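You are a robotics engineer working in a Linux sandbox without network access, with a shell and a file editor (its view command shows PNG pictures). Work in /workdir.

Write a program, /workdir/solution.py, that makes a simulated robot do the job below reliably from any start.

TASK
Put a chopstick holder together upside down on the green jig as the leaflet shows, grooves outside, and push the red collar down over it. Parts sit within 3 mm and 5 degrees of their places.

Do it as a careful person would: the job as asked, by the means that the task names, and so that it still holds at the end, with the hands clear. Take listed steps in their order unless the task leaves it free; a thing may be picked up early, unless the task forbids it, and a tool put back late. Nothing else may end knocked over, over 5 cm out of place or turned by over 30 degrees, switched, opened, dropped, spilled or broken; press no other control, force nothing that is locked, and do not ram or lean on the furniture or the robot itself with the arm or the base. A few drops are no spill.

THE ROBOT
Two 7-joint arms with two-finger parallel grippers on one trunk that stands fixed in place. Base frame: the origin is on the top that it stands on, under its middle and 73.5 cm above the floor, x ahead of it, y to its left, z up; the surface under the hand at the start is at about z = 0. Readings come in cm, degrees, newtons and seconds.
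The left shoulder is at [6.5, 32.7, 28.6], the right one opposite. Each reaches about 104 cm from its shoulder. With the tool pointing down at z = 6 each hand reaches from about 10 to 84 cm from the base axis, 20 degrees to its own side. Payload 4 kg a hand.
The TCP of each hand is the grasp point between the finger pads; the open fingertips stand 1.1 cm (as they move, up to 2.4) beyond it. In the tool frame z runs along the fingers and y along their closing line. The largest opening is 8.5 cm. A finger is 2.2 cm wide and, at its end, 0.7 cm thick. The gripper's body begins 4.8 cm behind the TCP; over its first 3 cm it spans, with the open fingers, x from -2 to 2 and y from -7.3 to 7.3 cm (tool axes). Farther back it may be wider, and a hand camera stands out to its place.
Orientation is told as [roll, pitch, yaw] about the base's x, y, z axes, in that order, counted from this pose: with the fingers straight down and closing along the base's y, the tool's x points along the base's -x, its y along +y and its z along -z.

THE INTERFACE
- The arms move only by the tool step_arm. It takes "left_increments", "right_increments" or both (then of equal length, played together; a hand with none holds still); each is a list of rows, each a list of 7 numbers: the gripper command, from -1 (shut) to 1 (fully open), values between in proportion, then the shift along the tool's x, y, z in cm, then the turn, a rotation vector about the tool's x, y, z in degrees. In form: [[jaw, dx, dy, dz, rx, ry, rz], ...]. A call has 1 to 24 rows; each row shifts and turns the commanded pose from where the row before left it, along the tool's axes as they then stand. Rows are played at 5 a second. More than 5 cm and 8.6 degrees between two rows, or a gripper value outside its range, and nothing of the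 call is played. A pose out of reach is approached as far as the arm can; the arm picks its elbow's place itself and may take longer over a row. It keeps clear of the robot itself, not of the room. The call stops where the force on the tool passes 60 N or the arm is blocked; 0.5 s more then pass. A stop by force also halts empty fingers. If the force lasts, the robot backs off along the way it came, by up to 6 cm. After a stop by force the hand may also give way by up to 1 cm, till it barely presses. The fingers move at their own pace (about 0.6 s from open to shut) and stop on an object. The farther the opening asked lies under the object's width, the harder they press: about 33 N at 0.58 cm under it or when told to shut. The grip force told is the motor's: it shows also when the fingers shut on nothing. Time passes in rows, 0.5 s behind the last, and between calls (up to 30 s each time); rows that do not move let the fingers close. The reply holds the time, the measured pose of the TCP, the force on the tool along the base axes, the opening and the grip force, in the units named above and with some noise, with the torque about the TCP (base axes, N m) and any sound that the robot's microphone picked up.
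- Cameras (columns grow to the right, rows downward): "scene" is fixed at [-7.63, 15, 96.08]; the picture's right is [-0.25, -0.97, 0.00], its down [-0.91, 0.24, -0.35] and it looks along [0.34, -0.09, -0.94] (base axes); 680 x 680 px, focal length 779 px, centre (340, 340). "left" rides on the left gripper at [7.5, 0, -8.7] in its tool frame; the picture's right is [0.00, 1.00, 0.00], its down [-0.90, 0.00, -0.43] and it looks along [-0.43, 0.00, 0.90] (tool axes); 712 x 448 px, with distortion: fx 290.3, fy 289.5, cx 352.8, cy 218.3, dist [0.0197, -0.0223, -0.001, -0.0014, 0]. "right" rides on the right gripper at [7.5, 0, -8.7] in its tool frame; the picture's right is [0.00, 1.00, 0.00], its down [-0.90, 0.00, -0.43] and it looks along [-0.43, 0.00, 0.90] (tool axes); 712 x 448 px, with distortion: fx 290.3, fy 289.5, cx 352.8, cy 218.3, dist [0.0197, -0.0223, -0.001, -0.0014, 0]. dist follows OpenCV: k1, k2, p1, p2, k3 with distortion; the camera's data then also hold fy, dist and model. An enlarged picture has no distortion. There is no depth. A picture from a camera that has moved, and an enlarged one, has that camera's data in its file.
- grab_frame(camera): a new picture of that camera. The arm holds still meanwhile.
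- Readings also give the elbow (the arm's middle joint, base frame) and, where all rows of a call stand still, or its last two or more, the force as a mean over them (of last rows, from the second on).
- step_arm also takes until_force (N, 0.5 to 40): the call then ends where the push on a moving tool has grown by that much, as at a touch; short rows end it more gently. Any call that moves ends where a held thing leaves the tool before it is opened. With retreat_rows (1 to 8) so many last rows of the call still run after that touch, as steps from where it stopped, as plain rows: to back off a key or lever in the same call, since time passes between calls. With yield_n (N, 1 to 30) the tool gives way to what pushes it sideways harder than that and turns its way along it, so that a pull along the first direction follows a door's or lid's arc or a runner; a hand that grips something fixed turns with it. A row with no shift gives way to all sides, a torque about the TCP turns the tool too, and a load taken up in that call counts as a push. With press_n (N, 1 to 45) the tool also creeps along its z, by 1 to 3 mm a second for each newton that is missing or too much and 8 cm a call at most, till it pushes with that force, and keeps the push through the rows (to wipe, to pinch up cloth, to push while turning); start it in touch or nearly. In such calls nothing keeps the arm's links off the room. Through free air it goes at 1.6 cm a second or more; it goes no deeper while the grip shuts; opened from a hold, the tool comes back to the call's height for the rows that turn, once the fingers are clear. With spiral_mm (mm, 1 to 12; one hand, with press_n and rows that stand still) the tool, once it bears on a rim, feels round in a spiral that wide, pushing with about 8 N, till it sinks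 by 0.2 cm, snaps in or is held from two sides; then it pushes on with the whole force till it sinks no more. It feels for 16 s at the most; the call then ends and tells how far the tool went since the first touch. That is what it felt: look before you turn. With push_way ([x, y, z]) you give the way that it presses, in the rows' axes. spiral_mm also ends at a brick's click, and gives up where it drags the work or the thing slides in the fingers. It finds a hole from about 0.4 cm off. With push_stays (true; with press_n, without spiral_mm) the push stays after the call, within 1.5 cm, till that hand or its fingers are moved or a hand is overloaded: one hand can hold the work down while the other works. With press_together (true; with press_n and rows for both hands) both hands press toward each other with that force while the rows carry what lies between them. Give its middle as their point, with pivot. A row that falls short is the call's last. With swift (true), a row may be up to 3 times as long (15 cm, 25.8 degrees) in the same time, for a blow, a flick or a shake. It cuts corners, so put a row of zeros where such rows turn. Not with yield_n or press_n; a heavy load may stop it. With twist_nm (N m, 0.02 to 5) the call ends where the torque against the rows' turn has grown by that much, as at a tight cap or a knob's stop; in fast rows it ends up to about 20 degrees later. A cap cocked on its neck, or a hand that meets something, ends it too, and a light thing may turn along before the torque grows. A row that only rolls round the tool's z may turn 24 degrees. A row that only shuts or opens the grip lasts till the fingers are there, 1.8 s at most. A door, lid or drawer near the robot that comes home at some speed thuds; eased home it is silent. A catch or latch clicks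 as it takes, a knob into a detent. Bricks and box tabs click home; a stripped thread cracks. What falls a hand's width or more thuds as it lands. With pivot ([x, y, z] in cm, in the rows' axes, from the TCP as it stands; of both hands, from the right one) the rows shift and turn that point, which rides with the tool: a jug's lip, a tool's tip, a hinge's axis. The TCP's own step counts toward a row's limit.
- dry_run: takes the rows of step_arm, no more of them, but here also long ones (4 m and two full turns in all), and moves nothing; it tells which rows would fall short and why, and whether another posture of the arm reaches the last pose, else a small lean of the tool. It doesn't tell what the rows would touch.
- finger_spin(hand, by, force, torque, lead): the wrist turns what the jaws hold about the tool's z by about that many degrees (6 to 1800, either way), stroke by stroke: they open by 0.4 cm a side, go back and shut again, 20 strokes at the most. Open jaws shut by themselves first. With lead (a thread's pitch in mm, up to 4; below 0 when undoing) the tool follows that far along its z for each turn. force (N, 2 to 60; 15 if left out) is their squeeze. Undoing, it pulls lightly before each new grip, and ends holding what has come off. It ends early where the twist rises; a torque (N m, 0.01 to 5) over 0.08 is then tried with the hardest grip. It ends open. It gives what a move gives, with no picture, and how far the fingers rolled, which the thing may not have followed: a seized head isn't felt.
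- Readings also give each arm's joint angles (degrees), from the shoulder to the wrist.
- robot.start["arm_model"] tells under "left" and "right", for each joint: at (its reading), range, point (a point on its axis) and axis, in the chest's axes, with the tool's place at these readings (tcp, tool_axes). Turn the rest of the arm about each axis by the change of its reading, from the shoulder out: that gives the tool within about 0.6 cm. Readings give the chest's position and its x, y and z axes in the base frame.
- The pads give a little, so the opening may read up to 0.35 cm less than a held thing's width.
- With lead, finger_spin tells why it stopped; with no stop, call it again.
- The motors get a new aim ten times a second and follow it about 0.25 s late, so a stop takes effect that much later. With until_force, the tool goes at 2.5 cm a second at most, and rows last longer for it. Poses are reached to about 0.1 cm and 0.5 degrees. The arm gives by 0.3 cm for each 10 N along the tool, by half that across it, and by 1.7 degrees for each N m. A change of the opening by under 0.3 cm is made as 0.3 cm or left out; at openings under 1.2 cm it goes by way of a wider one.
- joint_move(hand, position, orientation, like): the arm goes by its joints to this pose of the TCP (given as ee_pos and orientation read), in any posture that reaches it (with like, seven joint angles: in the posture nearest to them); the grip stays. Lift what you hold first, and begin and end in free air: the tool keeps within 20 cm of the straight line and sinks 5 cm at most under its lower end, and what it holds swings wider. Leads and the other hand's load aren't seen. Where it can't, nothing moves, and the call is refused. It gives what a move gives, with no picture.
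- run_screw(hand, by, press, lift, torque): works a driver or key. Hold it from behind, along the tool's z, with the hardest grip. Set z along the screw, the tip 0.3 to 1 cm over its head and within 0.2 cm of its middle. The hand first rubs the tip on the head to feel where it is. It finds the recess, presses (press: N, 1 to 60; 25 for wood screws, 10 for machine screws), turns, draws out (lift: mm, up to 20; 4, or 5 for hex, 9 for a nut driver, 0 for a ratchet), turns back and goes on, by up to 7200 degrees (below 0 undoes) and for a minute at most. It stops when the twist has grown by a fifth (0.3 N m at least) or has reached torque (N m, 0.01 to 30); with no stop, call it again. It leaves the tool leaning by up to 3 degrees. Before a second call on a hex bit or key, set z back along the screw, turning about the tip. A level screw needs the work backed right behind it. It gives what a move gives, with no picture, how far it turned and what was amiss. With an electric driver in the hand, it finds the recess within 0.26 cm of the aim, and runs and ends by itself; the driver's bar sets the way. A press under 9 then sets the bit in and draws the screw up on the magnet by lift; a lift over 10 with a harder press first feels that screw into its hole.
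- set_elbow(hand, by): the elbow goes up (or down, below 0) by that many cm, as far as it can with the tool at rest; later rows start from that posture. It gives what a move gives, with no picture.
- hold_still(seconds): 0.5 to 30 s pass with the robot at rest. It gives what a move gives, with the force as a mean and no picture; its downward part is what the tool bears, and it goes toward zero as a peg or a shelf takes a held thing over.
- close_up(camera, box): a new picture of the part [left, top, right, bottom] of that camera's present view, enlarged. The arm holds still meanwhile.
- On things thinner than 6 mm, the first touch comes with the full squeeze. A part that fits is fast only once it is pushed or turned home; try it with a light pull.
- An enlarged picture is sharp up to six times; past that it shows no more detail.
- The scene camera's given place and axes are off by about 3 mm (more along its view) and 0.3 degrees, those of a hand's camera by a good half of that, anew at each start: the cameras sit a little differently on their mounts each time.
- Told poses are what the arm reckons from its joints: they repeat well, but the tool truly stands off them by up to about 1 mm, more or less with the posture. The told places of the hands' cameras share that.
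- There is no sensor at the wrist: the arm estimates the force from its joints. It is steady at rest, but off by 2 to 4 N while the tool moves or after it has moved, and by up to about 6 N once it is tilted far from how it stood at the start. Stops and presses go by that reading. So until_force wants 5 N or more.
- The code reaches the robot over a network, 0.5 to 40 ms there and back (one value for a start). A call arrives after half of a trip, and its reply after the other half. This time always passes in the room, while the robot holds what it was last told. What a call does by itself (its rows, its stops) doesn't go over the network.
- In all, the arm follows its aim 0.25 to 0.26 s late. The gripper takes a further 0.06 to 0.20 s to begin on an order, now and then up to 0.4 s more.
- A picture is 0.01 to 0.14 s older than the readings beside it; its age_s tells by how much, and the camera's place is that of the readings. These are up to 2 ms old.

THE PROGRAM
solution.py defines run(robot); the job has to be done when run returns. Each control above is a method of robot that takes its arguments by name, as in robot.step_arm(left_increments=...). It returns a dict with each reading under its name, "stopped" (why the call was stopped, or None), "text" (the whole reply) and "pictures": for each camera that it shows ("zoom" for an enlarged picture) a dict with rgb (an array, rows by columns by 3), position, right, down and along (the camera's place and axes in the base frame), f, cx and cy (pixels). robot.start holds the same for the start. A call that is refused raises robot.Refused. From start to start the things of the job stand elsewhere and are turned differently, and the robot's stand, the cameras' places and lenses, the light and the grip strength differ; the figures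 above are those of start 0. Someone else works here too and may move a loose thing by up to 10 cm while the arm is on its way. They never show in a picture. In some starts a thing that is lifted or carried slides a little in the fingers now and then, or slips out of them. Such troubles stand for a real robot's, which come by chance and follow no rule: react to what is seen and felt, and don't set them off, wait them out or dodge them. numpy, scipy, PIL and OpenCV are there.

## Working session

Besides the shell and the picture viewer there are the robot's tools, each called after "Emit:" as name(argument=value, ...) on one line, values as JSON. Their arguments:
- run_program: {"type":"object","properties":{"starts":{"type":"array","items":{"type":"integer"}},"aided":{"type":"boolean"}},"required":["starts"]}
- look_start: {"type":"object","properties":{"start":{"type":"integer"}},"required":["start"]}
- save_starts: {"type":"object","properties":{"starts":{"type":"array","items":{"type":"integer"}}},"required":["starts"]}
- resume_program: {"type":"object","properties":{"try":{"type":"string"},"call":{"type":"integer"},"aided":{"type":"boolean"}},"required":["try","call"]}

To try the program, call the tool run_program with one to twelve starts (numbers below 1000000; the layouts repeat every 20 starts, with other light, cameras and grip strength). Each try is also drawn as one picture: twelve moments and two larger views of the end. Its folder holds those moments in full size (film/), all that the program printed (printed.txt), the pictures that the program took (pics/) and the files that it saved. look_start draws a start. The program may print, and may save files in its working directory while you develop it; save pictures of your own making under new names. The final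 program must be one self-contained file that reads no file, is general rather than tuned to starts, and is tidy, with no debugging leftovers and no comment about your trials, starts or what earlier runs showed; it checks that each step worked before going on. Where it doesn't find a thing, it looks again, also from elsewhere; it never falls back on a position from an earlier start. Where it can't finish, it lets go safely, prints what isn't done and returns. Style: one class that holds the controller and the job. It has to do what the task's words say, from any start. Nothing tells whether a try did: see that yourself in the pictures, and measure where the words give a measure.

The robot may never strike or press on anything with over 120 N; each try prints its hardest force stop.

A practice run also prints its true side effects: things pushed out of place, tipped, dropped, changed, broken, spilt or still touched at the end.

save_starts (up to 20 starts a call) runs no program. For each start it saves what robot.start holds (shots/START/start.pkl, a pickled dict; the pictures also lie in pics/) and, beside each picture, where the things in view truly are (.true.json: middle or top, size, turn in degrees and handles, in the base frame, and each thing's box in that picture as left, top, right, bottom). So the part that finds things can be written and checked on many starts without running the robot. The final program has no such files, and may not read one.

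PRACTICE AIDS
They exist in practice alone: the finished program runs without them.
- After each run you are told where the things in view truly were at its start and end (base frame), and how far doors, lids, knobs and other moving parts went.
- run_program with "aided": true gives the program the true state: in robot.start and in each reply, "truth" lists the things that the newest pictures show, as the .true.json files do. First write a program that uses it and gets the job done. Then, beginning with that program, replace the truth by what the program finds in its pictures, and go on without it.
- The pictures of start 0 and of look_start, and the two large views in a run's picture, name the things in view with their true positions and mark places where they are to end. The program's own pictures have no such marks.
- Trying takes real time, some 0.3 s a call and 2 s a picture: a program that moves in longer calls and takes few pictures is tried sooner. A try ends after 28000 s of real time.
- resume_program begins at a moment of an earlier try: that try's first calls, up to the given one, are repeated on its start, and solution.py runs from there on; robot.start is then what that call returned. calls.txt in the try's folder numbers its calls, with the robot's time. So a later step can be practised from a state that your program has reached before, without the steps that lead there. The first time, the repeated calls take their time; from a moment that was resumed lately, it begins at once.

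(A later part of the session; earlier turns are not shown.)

View /workdir/v/m0.png

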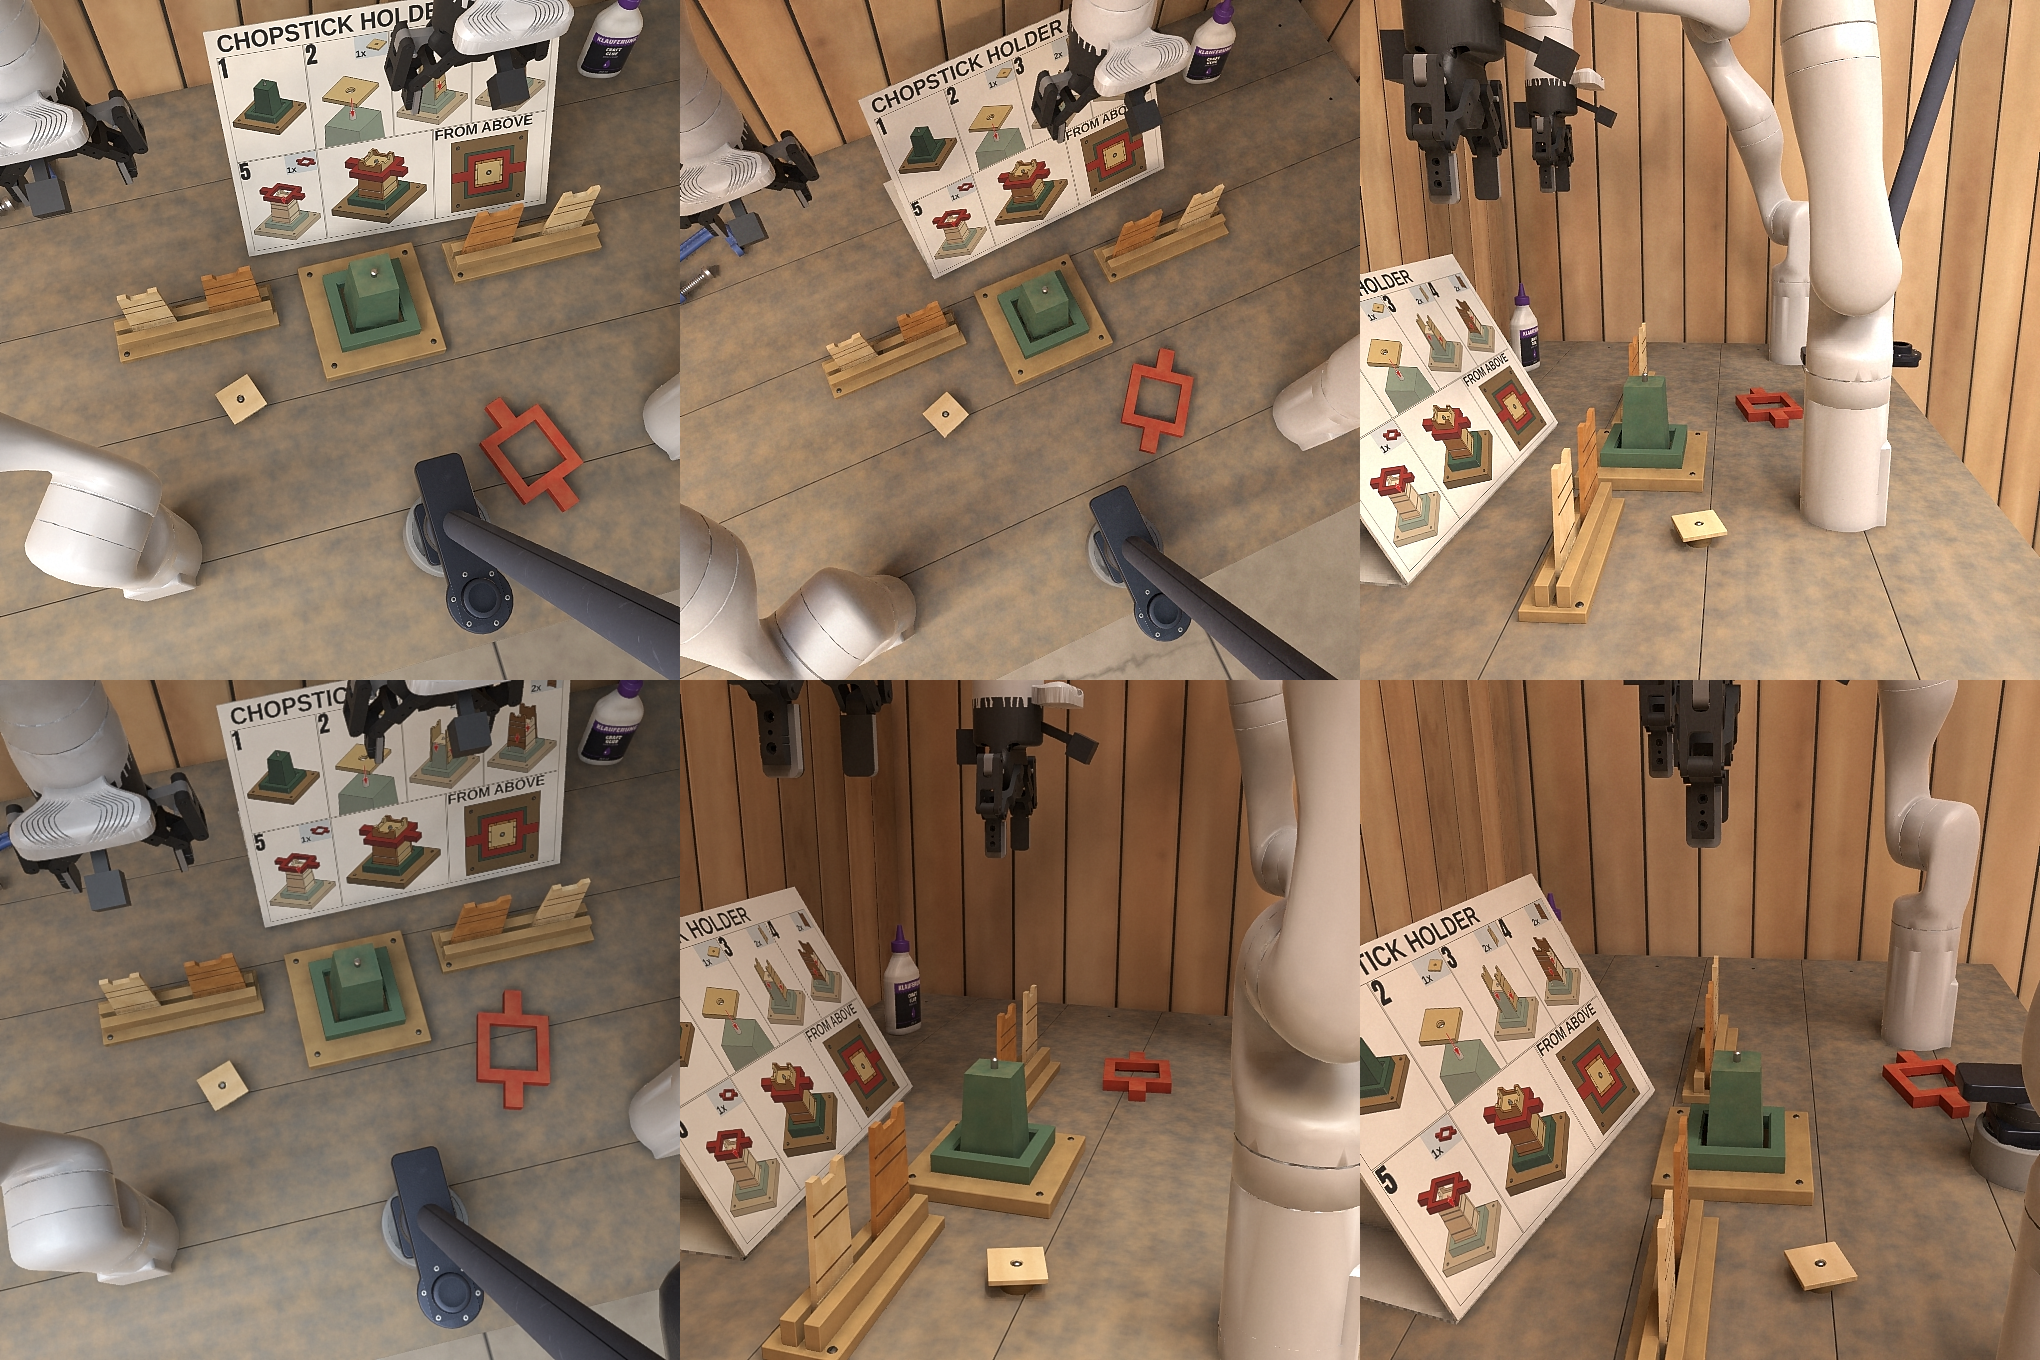

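View /workdir/v/m6.png

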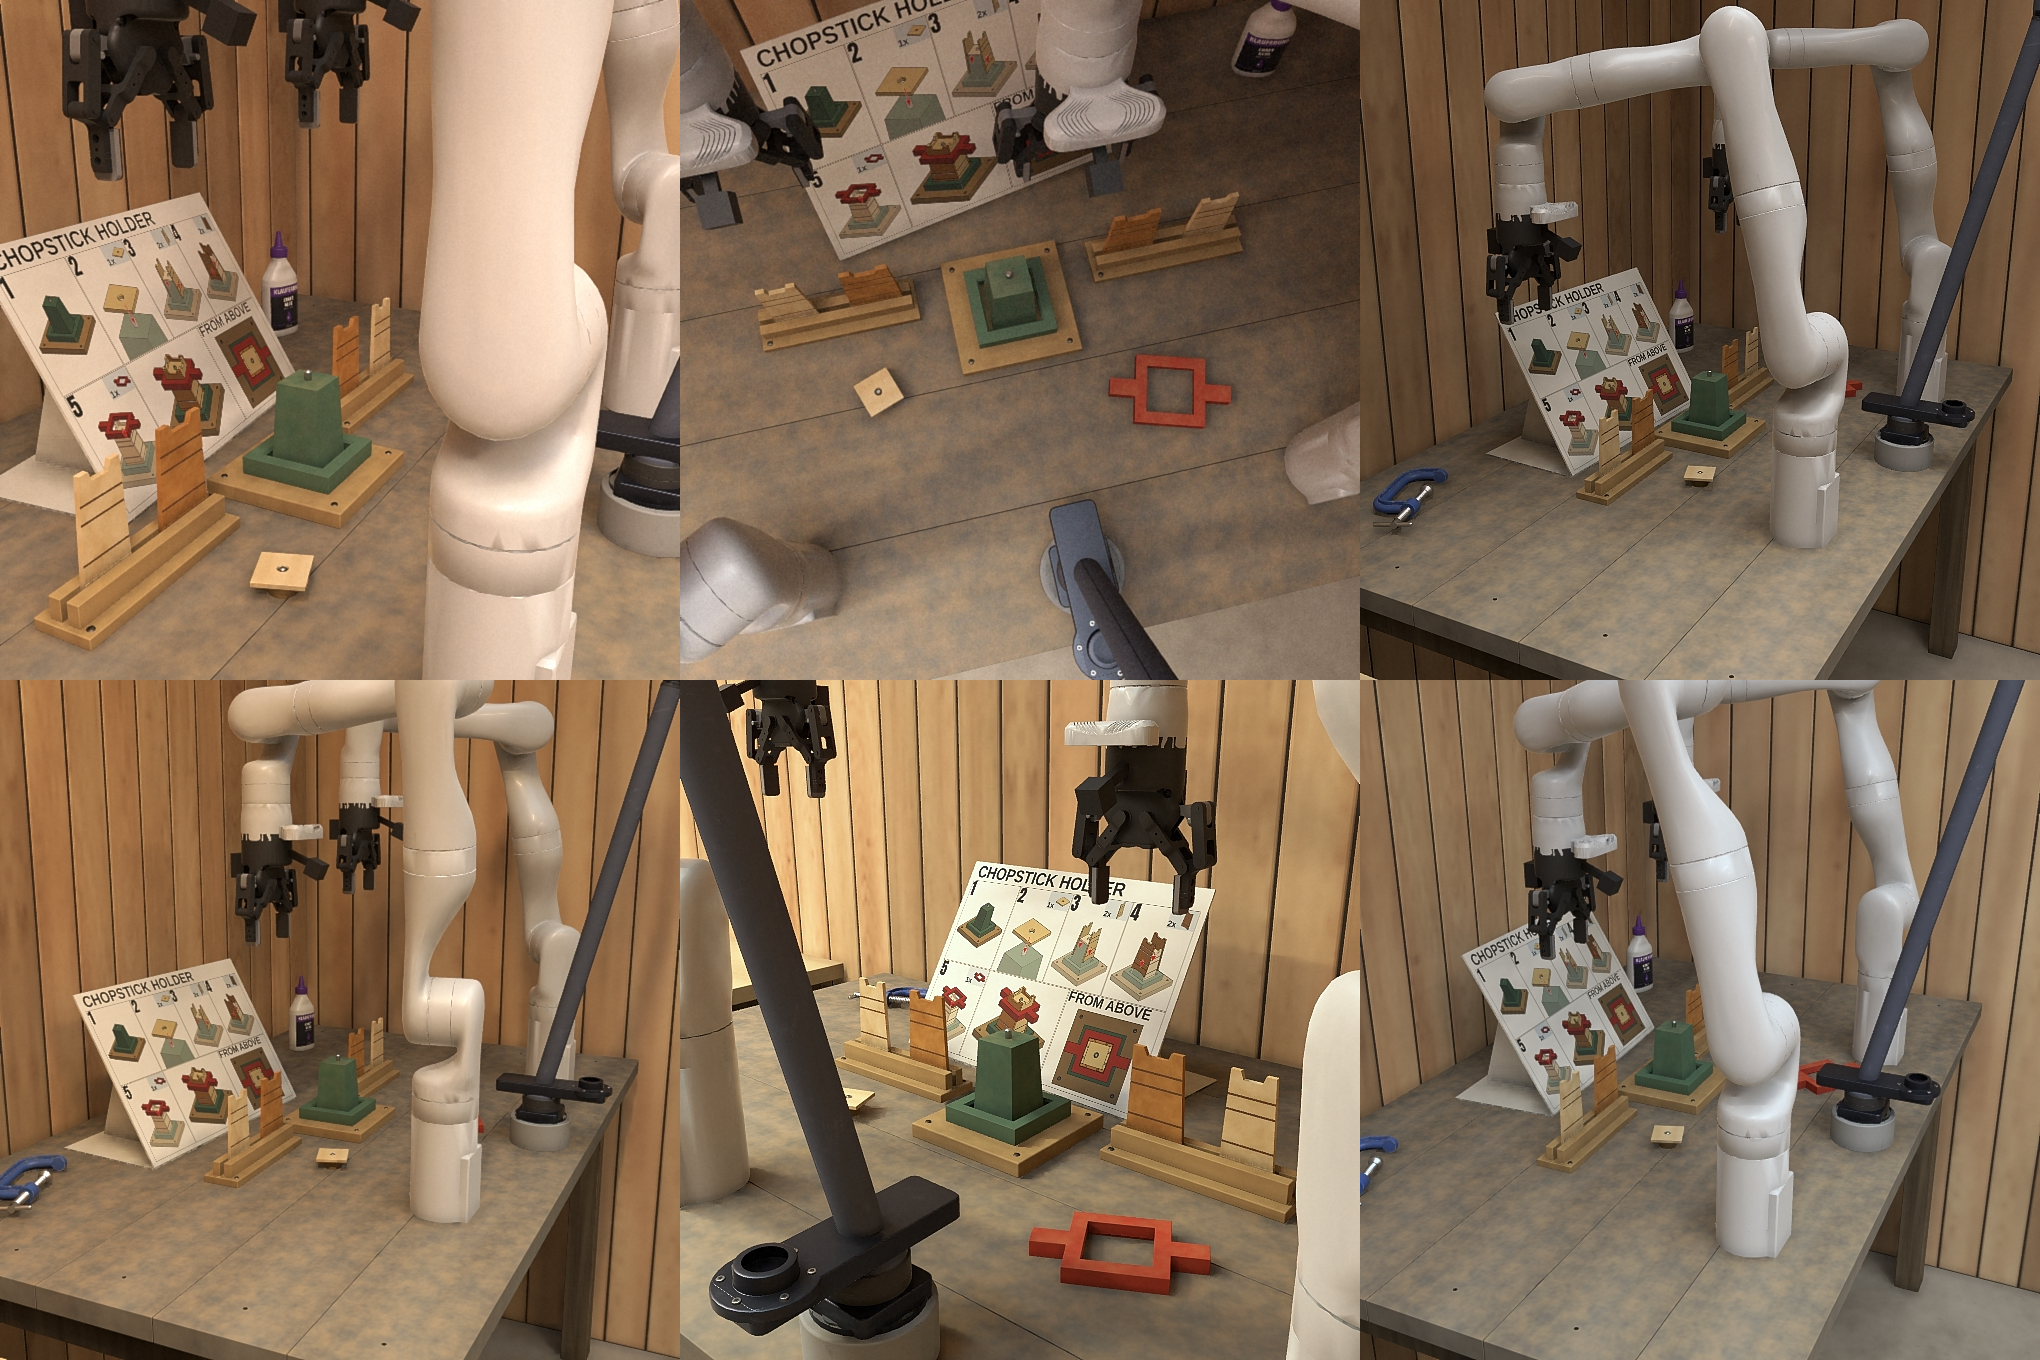

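View /workdir/v/m12.png

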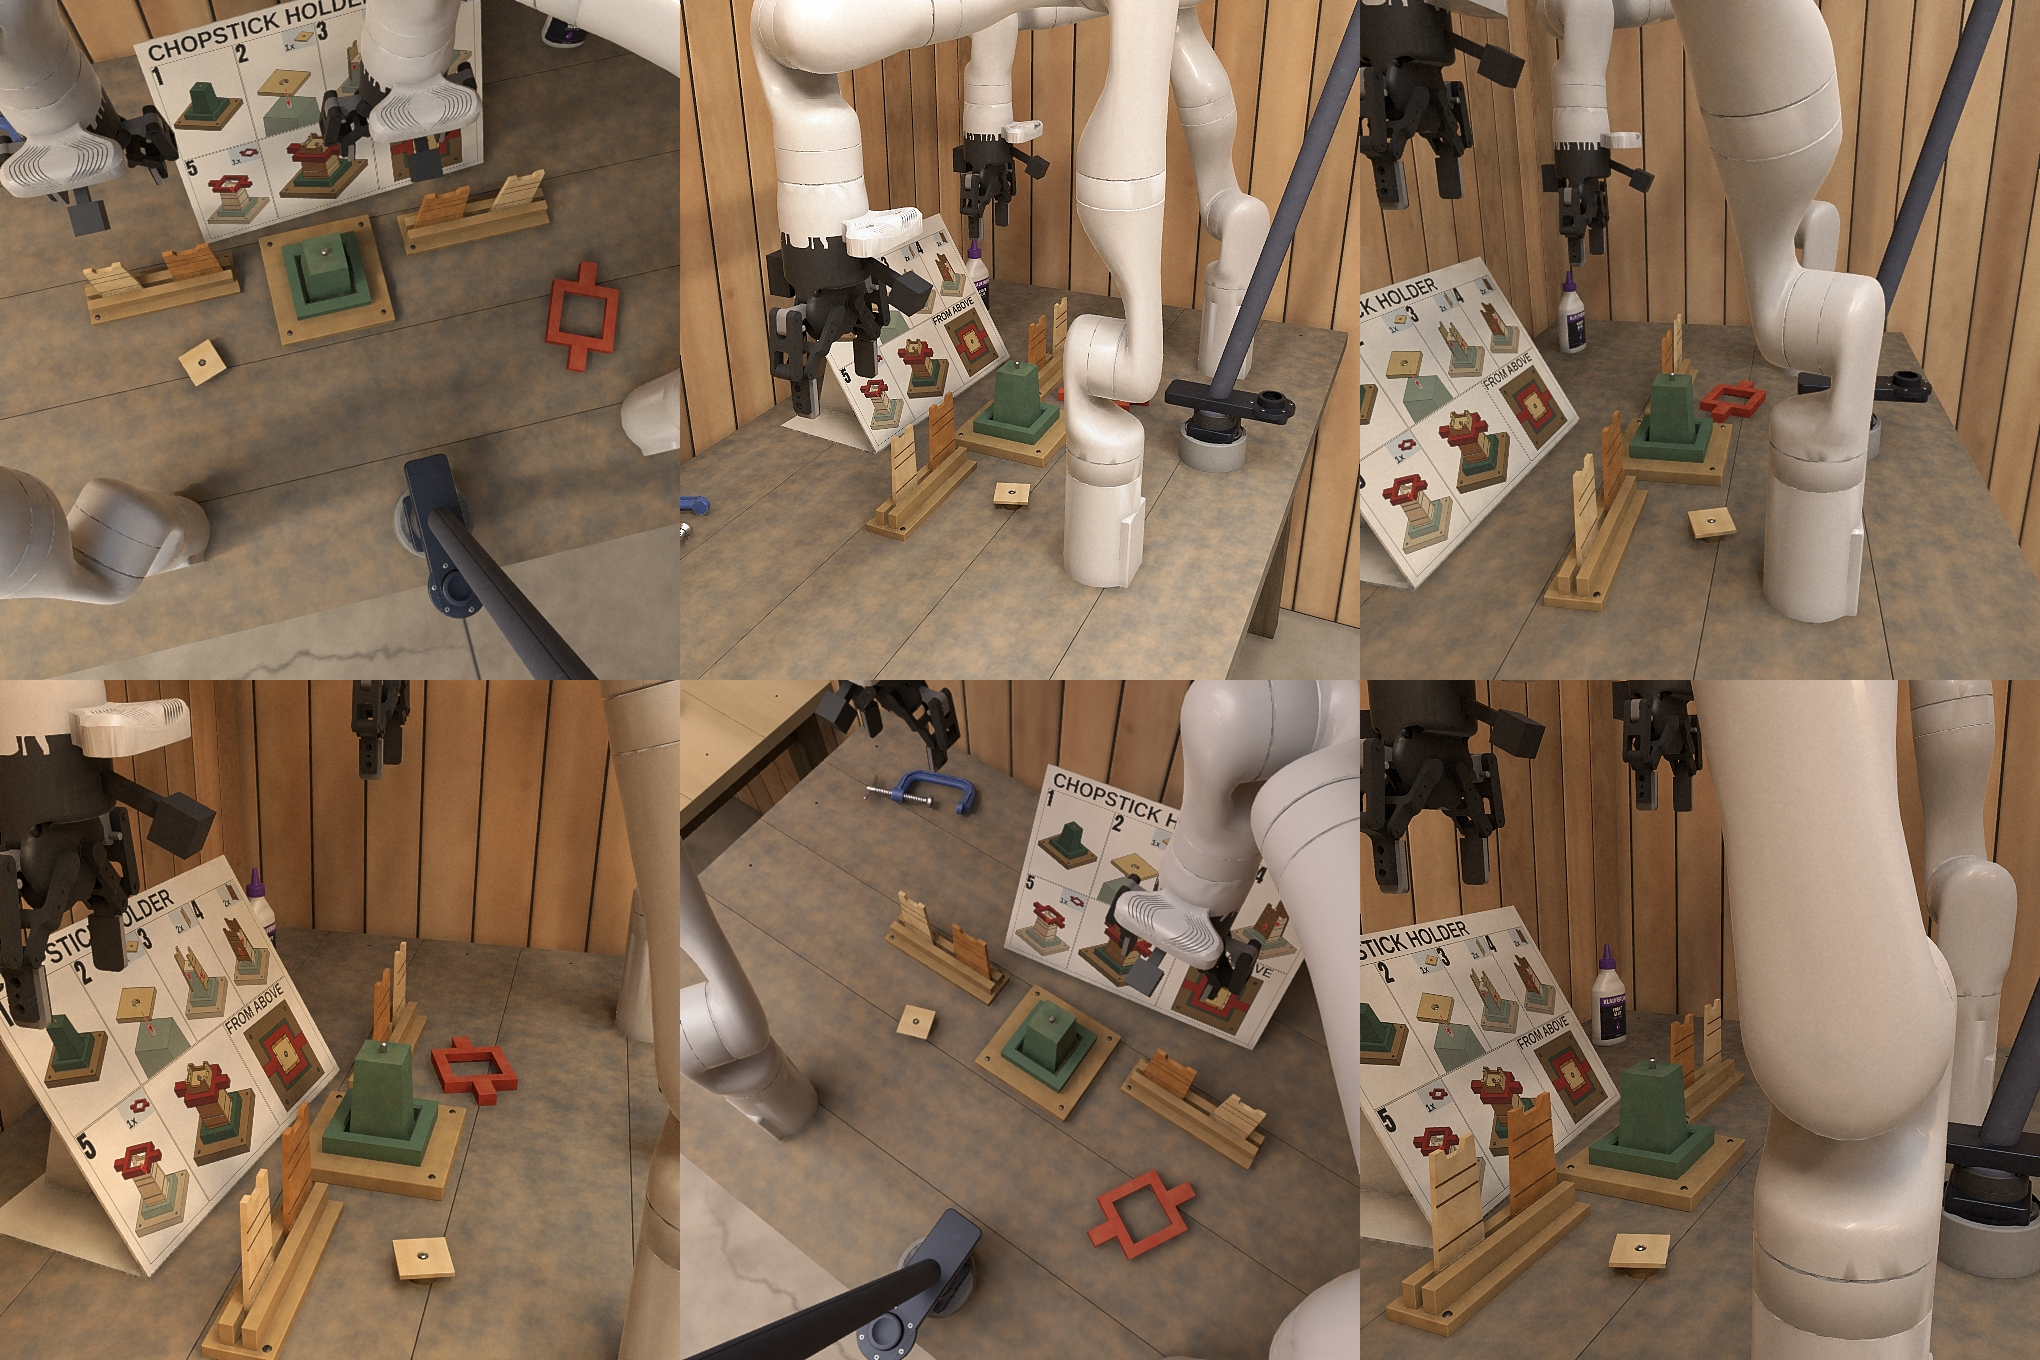

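Emit:
look_start(start=10)

```text
time: 0.0
left_ee_pos: [32.09, 48.3, 38.3]
left_orientation: [0.1, 0.0, -0.1]
left_force: [0.0, 0.0, 0.0]
left_moment: [0.0, 0.0, 0.0]
left_finger_gap: 8.53
left_gripper_force: 0.1
left_joint angles: [-34.5, -1.5, -3.7, 94.1, 0.0, 87.4, -149.2]
left_elbow: [4.7, 32.79, 70.6]
right_ee_pos: [37.59, 1.31, 28.79]
right_orientation: [0.0, 0.0, 0.0]
right_force: [0.0, 0.0, 0.0]
right_moment: [0.0, 0.0, 0.0]
right_finger_gap: 8.53
right_gripper_force: 0.0
right_joint angles: [46.4, 22.6, -1.2, 81.5, 0.5, 75.9, 132.4]
right_elbow: [17.51, -21.7, 67.39]
chest position: [0.0, -0.01, 28.59]
chest axes: [[1.0, -0.0002, 0.0], [0.0002, 1.0, 0.0], [0.0, 0.0, 1.0]]
pictures: runs/002_start10/pics/000_scene.png, runs/002_start10/pics/000_right.png, runs/002_start10/pics/000_left.png
```

View /workdir/runs/002_start10/pics/000_scene.png

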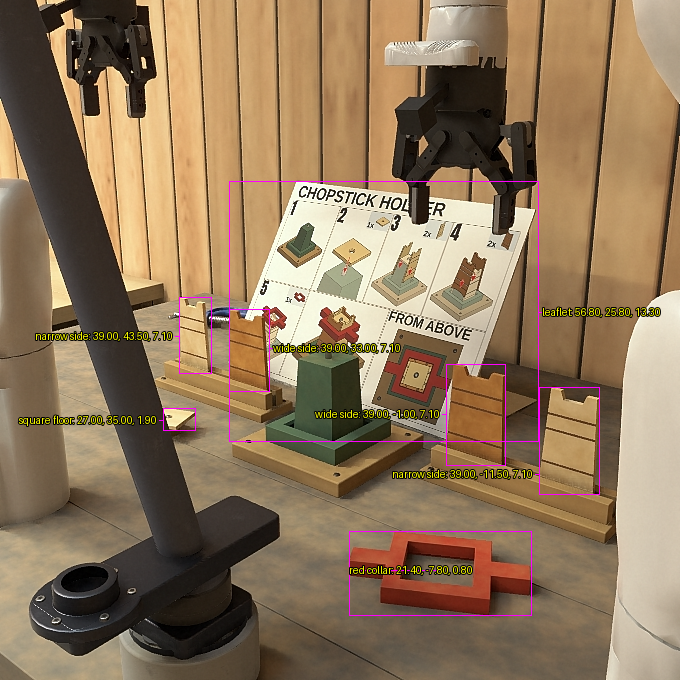

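```bash
cd /workdir; python3 -c "
import pickle, json, numpy as np
np.set_printoptions(precision=1,suppress=True,linewidth=200)
for i in range(20):
    s=pickle.load(open(f'shots/{i}/start.pkl','rb'))
    p=s['pictures']['scene']
    print(i, s['left_ee_pos'], s['right_ee_pos'], s['left_orientation'], s['right_orientation'], 'cam',p['position'], p['f'], s['pictures']['left']['f'])
    print('     ', s['left_joint angles'], s['right_joint angles'], s['left_elbow'], s['right_elbow'])
"; ls runs runs/*
```

```text
0 [35.88, 28.64, 34.15] [36.7, -8.33, 34.37] [0.1, 0.1, 0.0] [0.0, 0.0, 0.0] cam [-7.6 15.  96.1] 778.8 290.3
      [120.9, -40.7, 63.1, 102.5, 35.9, 97.2, 120.5] [26.7, 12.1, -15.1, 86.5, 3.2, 81.8, 138.0] [20.6, 55.71, 60.89] [14.0, -29.6, 69.79]
1 [48.53, 24.48, 33.02] [43.98, -13.43, 34.06] [0.0, 0.0, 0.0] [0.0, 0.0, 0.0] cam [ 4.  13.4 99.9] 690.9 290.3
      [-20.0, 23.3, -47.4, 80.7, 17.1, 83.4, 152.9] [-0.2, 20.2, -39.9, 80.5, 12.9, 83.9, 140.8] [21.0, 39.19, 67.4] [20.19, -33.69, 68.19]
2 [41.01, 47.44, 36.68] [45.93, 0.24, 36.52] [0.0, 0.0, 0.0] [0.0, 0.1, 0.0] cam [ 19.1 102.7  37.6] 656.6 290.3
      [8.3, 9.5, 37.8, 86.7, -5.8, 85.8, -150.5] [38.5, 29.4, -2.1, 56.5, 1.0, 94.1, 139.7] [13.41, 32.62, 69.99] [22.5, -20.6, 65.2]
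3 [31.14, 21.17, 39.78] [37.05, -6.62, 41.33] [0.1, 0.0, 0.0] [0.0, 0.0, -0.1] cam [ -8.2  11.1 100.4] 819.8 290.3
      [88.0, -11.2, 51.2, 95.8, 8.7, 91.3, 142.7] [40.0, 12.9, -0.3, 72.2, 0.0, 94.9, 139.7] [6.5, 40.7, 69.99] [13.5, -27.4, 69.6]
4 [35.52, 41.13, 41.48] [37.54, -2.41, 33.06] [0.0, 0.0, -0.1] [0.0, 0.0, 0.0] cam [ 9.8 88.2 40.8] 846.9 290.3
      [-15.8, -1.0, -0.1, 87.8, 0.0, 93.3, -164.3] [40.6, 18.0, -4.7, 80.6, 1.5, 81.5, 134.7] [5.1, 33.29, 70.69] [16.19, -25.02, 68.61]
5 [31.5, 20.57, 39.3] [37.39, -4.63, 40.6] [0.0, 0.1, 0.0] [0.0, 0.0, 0.0] cam [27.3 78.6 49.2] 837.8 290.3
      [64.1, -6.2, 33.8, 95.6, 3.4, 89.6, 149.6] [42.1, 15.1, 0.2, 70.6, 0.0, 94.3, 138.0] [4.78, 37.0, 70.52] [14.49, -26.11, 69.21]
6 [37.92, 26.01, 36.39] [37.4, -3.72, 38.38] [0.0, 0.0, 0.0] [0.0, 0.1, 0.0] cam [-5.7 78.7 43.5] 841.0 290.3
      [-0.5, 2.3, -13.2, 93.7, 0.5, 84.0, 167.2] [43.1, 15.9, 0.4, 73.6, -0.2, 90.6, 137.3] [7.6, 33.6, 70.6] [14.79, -25.48, 68.99]
7 [39.54, 23.63, 35.39] [37.17, -5.9, 32.62] [0.0, -0.1, 0.0] [0.0, 0.0, 0.0] cam [ 1.1  7.3 95.8] 757.1 290.3
      [-27.2, 8.9, -49.6, 91.5, 6.9, 82.7, 157.0] [32.1, 14.9, -11.5, 85.9, 3.0, 79.5, 136.2] [11.01, 36.4, 70.2] [15.31, -27.79, 69.29]
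8 [47.54, 41.93, 31.11] [36.97, -6.72, 37.74] [-0.1, 0.0, 0.1] [0.1, 0.0, 0.0] cam [-38.  150.   66.9] 934.1 290.3
      [12.1, 17.5, 33.7, 87.3, -9.9, 78.2, -157.7] [35.8, 12.8, -5.6, 79.0, 1.1, 88.2, 138.7] [18.8, 30.9, 68.6] [13.81, -28.0, 69.59]
9 [35.72, 28.96, 36.89] [36.9, -7.27, 41.32] [0.2, 0.0, 0.1] [0.0, 0.0, 0.0] cam [-32.8 150.7  55.6] 934.1 290.3
      [79.0, -8.0, 63.4, 98.3, 7.4, 85.4, 163.4] [39.1, 12.2, -0.6, 73.1, 0.1, 94.7, 140.3] [5.9, 38.38, 70.29] [13.21, -27.79, 69.71]
10 [32.09, 48.3, 38.3] [37.59, 1.31, 28.79] [0.1, 0.0, -0.1] [0.0, 0.0, 0.0] cam [-32.8 -41.2  41.9] 824.9 290.3
      [-34.5, -1.5, -3.7, 94.1, 0.0, 87.4, -149.2] [46.4, 22.6, -1.2, 81.5, 0.5, 75.9, 132.4] [4.7, 32.79, 70.6] [17.51, -21.7, 67.39]
11 [42.58, 17.35, 31.49] [41.9, -18.84, 35.47] [0.0, 0.0, 0.0] [0.0, -0.1, -0.1] cam [-30.5 130.8  71.5] 934.1 290.3
      [-0.8, 15.1, -31.1, 89.9, 7.9, 77.2, 148.9] [-13.0, 14.5, -44.8, 85.4, 10.3, 84.2, 148.0] [16.6, 33.8, 69.29] [15.71, -35.99, 69.41]
12 [38.01, 25.92, 36.4] [37.56, -2.16, 33.57] [0.0, -0.1, 0.0] [0.0, 0.0, 0.0] cam [  1.6  11.7 104.5] 776.2 290.3
      [-49.2, 8.6, -69.9, 92.5, 8.1, 84.4, 158.7] [44.2, 17.9, 0.0, 79.6, 0.0, 82.5, 135.8] [9.01, 37.91, 70.32] [15.68, -24.41, 68.59]
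13 [21.25, 63.5, 35.25] [37.61, -0.26, 31.97] [0.0, 0.1, 0.0] [0.0, 0.0, -0.1] cam [-25.5 126.1  71.2] 934.1 290.3
      [-91.4, 5.6, -30.8, 93.1, 3.0, 82.1, -119.7] [45.5, 20.2, -0.5, 79.3, 0.2, 80.5, 134.0] [5.3, 36.82, 70.51] [16.52, -22.99, 68.09]
14 [41.13, 35.53, 39.88] [37.54, 2.16, 28.77] [0.0, 0.0, -0.1] [-0.1, 0.0, 0.0] cam [ 9.5 89.  44.3] 640.1 290.3
      [112.5, -31.0, 77.2, 85.8, 30.7, 100.1, 148.7] [47.4, 23.5, -0.8, 80.3, 0.4, 76.3, 131.7] [15.0, 52.1, 65.01] [17.69, -21.0, 67.21]
15 [46.58, 42.46, 32.93] [37.57, -2.55, 39.66] [0.0, 0.0, 0.0] [0.0, 0.0, 0.0] cam [16.7 88.3 54.1] 910.5 290.3
      [19.0, 17.1, 44.2, 86.3, -12.0, 81.5, -154.2] [44.4, 17.2, 0.8, 69.4, -0.2, 93.4, 136.4] [18.32, 29.51, 68.71] [15.3, -24.71, 68.78]
16 [43.15, 33.04, 39.42] [37.2, -5.63, 35.69] [0.1, 0.0, -0.1] [0.0, 0.0, 0.0] cam [  0.5 -12.7  97.6] 685.5 290.3
      [124.4, -39.7, 72.7, 83.6, 39.4, 106.0, 136.3] [32.6, 14.5, -11.5, 80.8, 2.9, 85.0, 136.1] [21.69, 54.19, 61.4] [15.1, -27.79, 69.29]
17 [41.43, 19.95, 33.55] [36.07, -10.54, 39.7] [0.0, -0.1, 0.1] [0.0, 0.1, 0.0] cam [-1.4 69.6 37.1] 795.0 290.3
      [-4.6, 11.3, -30.3, 90.2, 5.8, 79.9, 153.7] [24.0, 9.1, -15.3, 80.3, 2.4, 91.0, 140.9] [13.9, 34.28, 69.89] [12.2, -30.92, 70.19]
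18 [36.29, 49.99, 40.78] [45.99, 0.29, 36.21] [-0.1, -0.1, 0.2] [0.1, 0.0, 0.0] cam [ 8.4 97.8 36.2] 703.6 290.3
      [-9.1, 4.1, 22.8, 83.9, -1.7, 92.2, -148.4] [37.9, 29.4, -3.4, 57.1, 1.7, 93.4, 139.2] [9.11, 34.1, 70.48] [22.6, -20.69, 65.21]
19 [43.39, 45.29, 34.35] [37.63, 0.05, 31.86] [0.0, 0.0, 0.0] [0.0, 0.0, 0.0] cam [-16.8 120.2  61.9] 934.1 290.3
      [21.9, 14.2, 52.6, 88.4, -11.3, 83.0, -148.8] [45.8, 20.5, -0.4, 79.0, 0.2, 80.4, 133.8] [16.3, 29.7, 69.21] [16.72, -22.82, 67.99]
runs:
002_start10

runs/002_start10:
pics
```

```bash
cd /workdir; cat > base.py <<'EOF'
import numpy as np, cv2, pickle
from scipy.spatial.transform import Rotation as Rot
from PIL import Image
R0 = np.diag([-1., 1., -1.])
def rpy2R(o): return Rot.from_euler('xyz', o, degrees=True).as_matrix() @ R0
def R2rpy(R): return Rot.from_matrix(R @ R0).as_euler('xyz', degrees=True)
class B:
    def __init__(s, robot):
        s.r = robot; s.last = robot.start; s.jaw = {'left': 1., 'right': 1.}; s.n = 0
    def pose(s, h): return np.array(s.last[h + '_ee_pos']), rpy2R(s.last[h + '_orientation'])
    def show(s, h, tag=''):
        L = s.last
        print(tag, h, 't', L['time'], L[h+'_ee_pos'], L[h+'_orientation'], 'F', L[h+'_force'], 'M', L[h+'_moment'], 'gap', L[h+'_finger_gap'], L[h+'_gripper_force'], 'J', L[h+'_joint angles'], 'stop', L['stopped'], list(L.get('pictures', {})))
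    def rows(s, h, p, R, step=4., turn=8., jaw=None):
        p0, Ra = s.pose(h)
        if jaw is not None: s.jaw[h] = jaw
        rv = Rot.from_matrix(Ra.T @ R).as_rotvec()
        n = int(max(1, np.ceil(np.linalg.norm(p - p0) / step), np.ceil(np.degrees(np.linalg.norm(rv)) / turn)))
        out = []; Rc = Ra
        for i in range(n):
            out.append([s.jaw[h], *(Rc.T @ (p - p0) / n), *np.degrees(rv / n)])
            Rc = Rc @ Rot.from_rotvec(rv / n).as_matrix()
        return [[float(v) for v in r] for r in out]
    def move(s, h, p, o, step=4., jaw=None, tag='', **kw):
        R = rpy2R(o) if np.ndim(o) == 1 else o
        rows = s.rows(h, np.array(p, float), R, step, jaw=jaw)
        for i in range(0, len(rows), 24):
            s.last = s.r.step_arm(**{h + '_increments': rows[i:i + 24]}, **kw)
            if s.last['stopped']: break
        s.show(h, tag)
    def keep(s, pic, name):
        pickle.dump(pic, open(name + '.pkl', 'wb')); Image.fromarray(pic['rgb']).save(name + '.png')
    def grab(s, c, name):
        r = s.r.grab_frame(camera=c); s.keep(r['pictures'][c], name); return r['pictures'][c]
    def zoom(s, c, box, name):
        r = s.r.close_up(camera=c, box=[int(b) for b in box]); p = r['pictures']['zoom']; s.keep(p, name)
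        print(name, {k: (v if k != 'rgb' else v.shape) for k, v in p.items()}); return p
EOF
cat base.py > solution.py; cat >> solution.py <<'EOF'
def run(robot):
    b = B(robot)
    print(robot.start.get('truth'))
    b.move('right', [30, 1, 38], [0, 0, 0])
    print(b.last['text'])
    b.zoom('scene', [260, 170, 540, 450], 'z_leaf')
    b.zoom('scene', [365, 205, 515, 325], 'z_leaf34')
    b.zoom('scene', [230, 330, 420, 500], 'z_jig')
    b.zoom('scene', [420, 350, 620, 550], 'z_rack')
    b.zoom('scene', [340, 500, 540, 640], 'z_collar')
    b.move('right', [34, 16, 34], [0, -25, 0])
    b.grab('right', 'r1')
    b.zoom('right', [150, 50, 650, 330], 'r1z')
    b.move('right', [39, 16, 22], [0, 0, 0])
    b.grab('right', 'r2')
    b.zoom('right', [256, 0, 456, 200], 'r2z')
EOF
```

```text
(no output)
```

Emit:
run_program(starts=[10], aided=true)

```text
start 10: the program ran to its end; ended at 8 s after 12 calls; force stops 0; side effects: none; picture: runs/003_start10/film.png
truly, at the start (base frame, cm): wide side middle [39.0, 33.0, 7.1], turned -90.0 degrees; narrow side middle [39.0, 43.5, 7.1], turned -90.0 degrees; wide side middle [39.0, -1.0, 7.1], turned -90.0 degrees; narrow side middle [39.0, -11.5, 7.1], turned -90.0 degrees; square floor middle [27.0, 35.0, 1.9], turned -70.0 degrees; red collar middle [21.4, -7.8, 0.8], turned 118.0 degrees; leaflet middle [56.8, 25.8, 13.3], turned -94.0 degrees
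truly, at the end (base frame, cm): wide side middle [39.0, 33.0, 7.1], turned -90.0 degrees; narrow side middle [39.0, 43.5, 7.1], turned -90.0 degrees; wide side middle [39.0, -1.0, 7.1], turned -90.0 degrees; narrow side middle [39.0, -11.5, 7.1], turned -90.0 degrees; square floor middle [27.0, 35.0, 1.9], turned -70.0 degrees; red collar middle [21.4, -7.8, 0.8], turned 118.0 degrees; leaflet middle [56.8, 25.8, 13.3], turned -94.0 degrees
, 0.11]
right_finger_gap: 8.53
right_gripper_force: 0.0
right_joint angles: [51.6, 14.1, -4.2, 76.8, 1.1, 89.1, 124.3]
right_elbow: [12.8, -25.4, 69.41]
right joints allow a turn about the tool's z of: [350.0, -50.0]
chest position: [0.0, -0.01, 28.59]
chest axes: [[1.0, 0.0, 0.0], [0.0, 1.0, 0.0], [0.0, 0.0, 1.0]]
z_leaf {'position': array([-32.83, -41.19,  41.94]), 'right': array([ 0.6293, -0.7772,  0.    ]), 'down': array([-0.2362, -0.1912, -0.9527]), 'along': array([ 0.7404,  0.5995, -0.3039]), 'f': 2003.4, 'cx': 194.3, 'cy': 412.9, 'age_s': 0.061, 'rgb': (680, 680, 3)}
z_leaf34 {'position': array([-32.83, -41.19,  41.94]), 'right': array([ 0.6293, -0.7772,  0.    ]), 'down': array([-0.2362, -0.1912, -0.9527]), 'along': array([ 0.7404,  0.5995, -0.3039]), 'f': 3739.7, 'cx': -113.3, 'cy': 680.0, 'age_s': 0.072, 'rgb': (680, 680, 3)}
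z_jig {'position': array([-32.83, -41.19,  41.94]), 'right': array([ 0.6293, -0.7772,  0.    ]), 'down': array([-0.2362, -0.1912, -0.9527]), 'along': array([ 0.7404,  0.5995, -0.3039]), 'f': 2952.4, 'cx': 393.7, 'cy': 71.6, 'age_s': 0.079, 'rgb': (680, 680, 3)}
z_rack {'position': array([-32.83, -41.19,  41.94]), 'right': array([ 0.6293, -0.7772,  0.    ]), 'down': array([-0.2362, -0.1912, -0.9527]), 'along': array([ 0.7404,  0.5995, -0.3039]), 'f': 2804.8, 'cx': -272.0, 'cy': -34.0, 'age_s': 0.077, 'rgb': (680, 680, 3)}
z_collar {'position': array([-32.83, -41.19,  41.94]), 'right': array([ 0.6293, -0.7772,  0.    ]), 'down': array([-0.2362, -0.1912, -0.9527]), 'along': array([ 0.7404,  0.5995, -0.3039]), 'f': 2804.8, 'cx': 0.0, 'cy': -442.0, 'age_s': 0.088, 'rgb': (680, 680, 3)}
 right t 5.5 [34.11, 15.94, 33.99] [0.1, -24.9, 0.0] F [-0.6, 1.3, 1.6] M [-0.4, 0.11, -0.08] gap 8.53 0.0 J [72.2, 28.3, -0.9, 68.2, 24.8, 77.0, 102.8] stop None []
r1z {'position': array([23.6 , 15.99, 38.77]), 'right': array([3.e-04, 1.e+00, 7.e-04]), 'down': array([ 0.6371, -0.0008,  0.7709]), 'along': array([ 7.709e-01,  2.000e-04, -6.371e-01]), 'f': 409.0, 'cx': 283.9, 'cy': 265.1, 'age_s': 0.019, 'rgb': (449, 712, 3)}
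 right t 8.0 [38.85, 16.03, 22.08] [0.0, -0.2, 0.0] F [-0.1, -1.2, 0.3] M [0.22, -0.06, 0.05] gap 8.53 0.0 J [52.0, 42.7, -8.9, 59.9, 6.3, 77.8, 120.1] stop None []
r2z {'position': array([31.28, 16.09, 30.77]), 'right': array([ 7.e-04,  1.e+00, -8.e-04]), 'down': array([ 9.013e-01, -3.000e-04,  4.333e-01]), 'along': array([ 0.4333, -0.001 , -0.9013]), 'f': 652.6, 'cx': 348.4, 'cy': 489.9, 'age_s': 0.045, 'rgb': (449, 712, 3)}
```

```bash
cd /workdir; ls -R runs/003_start10 | head -60; head -c 3500 runs/003_start10/printed.txt; cat runs/003_start10/calls.txt
```

```text
runs/003_start10:
calls.txt
film
film.png
pics
printed.txt
r1.pkl
r1.png
r1z.pkl
r1z.png
r2.pkl
r2.png
r2z.pkl
r2z.png
solution.py
z_collar.pkl
z_collar.png
z_jig.pkl
z_jig.png
z_leaf.pkl
z_leaf.png
z_leaf34.pkl
z_leaf34.png
z_rack.pkl
z_rack.png

runs/003_start10/film:
00_0s.png
01_0s.png
02_0s.png
03_6s.png
04_6s.png
05_6s.png
06_6s.png
07_6s.png
08_6s.png
09_8s.png
10_8s.png
11_8s.png

runs/003_start10/pics:
000_left.json
000_left.png
000_right.json
000_right.png
000_scene.json
000_scene.png
002_zoom.json
002_zoom.png
003_zoom.json
003_zoom.png
004_zoom.json
004_zoom.png
005_zoom.json
005_zoom.png
006_zoom.json
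006_zoom.png
009_right.json
009_right.png
010_zoom.json
[{'name': 'wide side', 'centre': [39.0, 33.0, 7.1], 'size': [7.0, 0.6, 11.8], 'yaw': -90.0, 'tilt': 0, 'foot_top_z': [1.2, 13.0]}, {'name': 'narrow side', 'centre': [39.0, 43.5, 7.1], 'size': [5.8, 0.6, 11.8], 'yaw': -90.0, 'tilt': 0, 'foot_top_z': [1.2, 13.0]}, {'name': 'wide side', 'centre': [39.0, -1.0, 7.1], 'size': [7.0, 0.6, 11.8], 'yaw': -90.0, 'tilt': 0, 'foot_top_z': [1.2, 13.0]}, {'name': 'narrow side', 'centre': [39.0, -11.5, 7.1], 'size': [5.8, 0.6, 11.8], 'yaw': -90.0, 'tilt': 0, 'foot_top_z': [1.2, 13.0]}, {'name': 'square floor', 'centre': [27.0, 35.0, 1.9], 'size': [4.8, 4.8, 0.5], 'yaw': -70.0, 'tilt': 0, 'foot_top_z': [1.6, 2.1]}, {'name': 'red collar', 'centre': [21.4, -7.8, 0.8], 'size': [15.6, 9.0, 1.6], 'yaw': 118.0, 'tilt': 0, 'foot_top_z': [0.0, 1.6]}, {'name': 'leaflet', 'centre': [56.8, 25.8, 13.3], 'size': [42.0, 19.3, 26.5], 'yaw': -94.0, 'tilt': 0, 'foot_top_z': [0.0, 26.5]}]
 right t 1.4 [29.97, 0.99, 38.01] [0.0, -0.1, 0.0] F [0.3, 0.9, 1.1] M [-0.07, 0.05, 0.11] gap 8.53 0.0 J [51.6, 14.1, -4.2, 76.8, 1.1, 89.1, 124.3] stop None []
time: 1.4
left_ee_pos: [32.09, 48.29, 38.29]
left_orientation: [0.1, 0.0, -0.1]
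left_force: [0.0, -0.1, 0.0]
left_moment: [0.01, -0.01, 0.0]
left_finger_gap: 8.53
left_gripper_force: 0.1
left_joint angles: [-34.4, -1.5, -3.7, 94.1, 0.0, 87.4, -149.2]
left_elbow: [4.7, 32.79, 70.6]
right_ee_pos: [29.97, 0.99, 38.01]
right_orientation: [0.0, -0.1, 0.0]
right_force: [0.3, 0.9, 1.1]
right_moment: [-0.07, 0.05, 0.11]
right_finger_gap: 8.53
right_gripper_force: 0.0
right_joint angles: [51.6, 14.1, -4.2, 76.8, 1.1, 89.1, 124.3]
right_elbow: [12.8, -25.4, 69.41]
right joints allow a turn about the tool's z of: [350.0, -50.0]
chest position: [0.0, -0.01, 28.59]
chest axes: [[1.0, 0.0, 0.0], [0.0, 1.0, 0.0], [0.0, 0.0, 1.0]]
z_leaf {'position': array([-32.83, -41.19,  41.94]), 'right': array([ 0.6293, -0.7772,  0.    ]), 'down': array([-0.2362, -0.1912, -0.9527]), 'along': array([ 0.7404,  0.5995, -0.3039]), 'f': 2003.4, 'cx': 194.3, 'cy': 412.9, 'age_s': 0.061, 'rgb': (680, 680, 3)}
z_leaf34 {'position': array([-32.83, -41.19,  41.94]), 'right': array([ 0.6293, -0.7772,  0.    ]), 'down': array([-0.2362, -0.1912, -0.9527]), 'along': array([ 0.7404,  0.5995, -0.3039]), 'f': 3739.7, 'cx': -113.3, 'cy': 680.0, 'age_s': 0.072, 'rgb': (680, 680, 3)}
z_jig {'position': array([-32.83, -41.19,  41.94]), 'right': array([ 0.6293, -0.7772,  0.    ]), 'down': array([-0.2362, -0.1912, -0.9527]), 'along': array([ 0.7404,  0.5995, -0.3039]), 'f': 2952.4, 'cx': 393.7, 'cy': 71.6, 'age_s': 0.079, 'rgb': (680, 680, 3)}
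z_rack {'position': array([-32.83, -41.19,  41.94]), 'right': array([ 0.6293, -0.7772,  0.    ]), 'down': array([-0.2362, -0.1912, -0.9527]), 'along': array([ 0.7404,  0.5995, -0.3039]), 'f': 2804.8, 'cx': -272.0, 'cy': -34.0, 'age_s': 0.077, 'rgb': (680, 680, 3)}
z_collar {'position': array([-32.83, -41.19,  41.94]), 'right': array([ 0.6293, -0.7772,  0.    ]), 'down': array([-0.2362, -0.1912, -0.9527]), 'along': array([ 0.7404,  0.5995, -0.3039]), 'f': 2804.8, 'cx': 0.0, 'cy': -442.0, 'age_s': 0.088, 'rgb': (680, 680, 3)}
 right t 5.5 [34.11, 15.94, 33.99] [0.1, -24.9, 0.0] F [-0.6, 1.3, 1.6] M [-0.4, 0.11, -0.08] gap 8.53 0.0 J [72.2, 28.3, -0.9, 68.2, 24.8, 77.0, 102.8] stop None []
r1z {'position': array([23.6 , 15.99, 38.77]), 'right': array([3.e-04, 1.e+00, 7.e-04]), 'down': array([ 0.6371, -0.0008,  0.7709]), 'along': array([ 7.709e-01,  2.000e-04, -6.371e-01]), 'f': 409.0, 'cx': 21 1.4 s step_arm
2 1.4 s close_up
3 1.8 s close_up
4 2.1 s close_up
5 2.5 s close_up
6 2.9 s close_up
7 5.5 s step_arm
8 5.5 s grab_frame
9 5.8 s close_up
10 8.0 s step_arm
11 8.0 s grab_frame
12 8.3 s close_up
```

View /workdir/runs/003_start10/z_leaf.png

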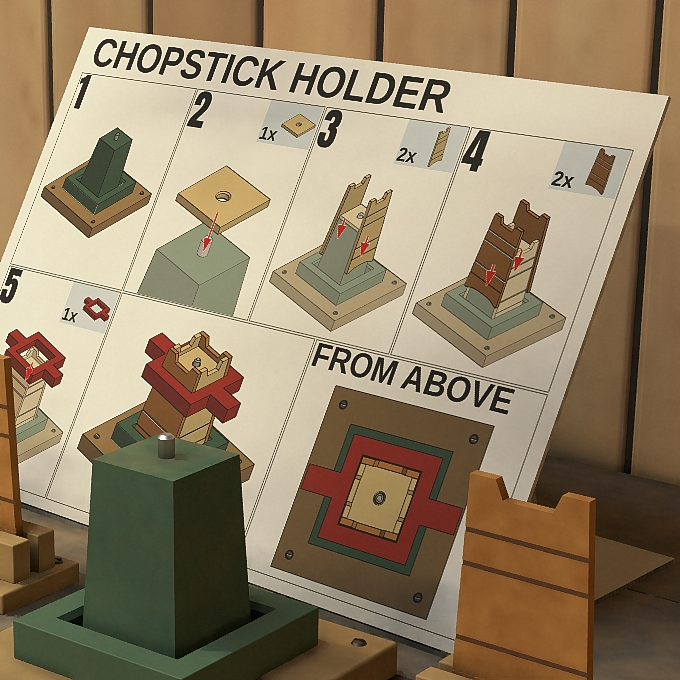

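```bash
cd /workdir; cat > mont.py <<'EOF'
import sys
from PIL import Image
out, cols = sys.argv[1], int(sys.argv[2])
scale = float(sys.argv[3])
ims = [Image.open(f).convert('RGB') for f in sys.argv[4:]]
ims = [i.resize((int(i.width*scale), int(i.height*scale)), Image.LANCZOS) for i in ims]
w = max(i.width for i in ims); h = max(i.height for i in ims)
W = Image.new('RGB', (w*cols, h*((len(ims)+cols-1)//cols)))
for j, i in enumerate(ims): W.paste(i, (w*(j%cols), h*(j//cols)))
W.save(out)
EOF
R=runs/003_start10; python3 mont.py v/a.png 2 1 $R/z_leaf34.png $R/z_jig.png $R/z_rack.png $R/z_collar.png;  python3 mont.py v/b.png 2 1 $R/r1.png $R/r1z.png $R/r2.png $R/r2z.png
```

```text
(no output)
```

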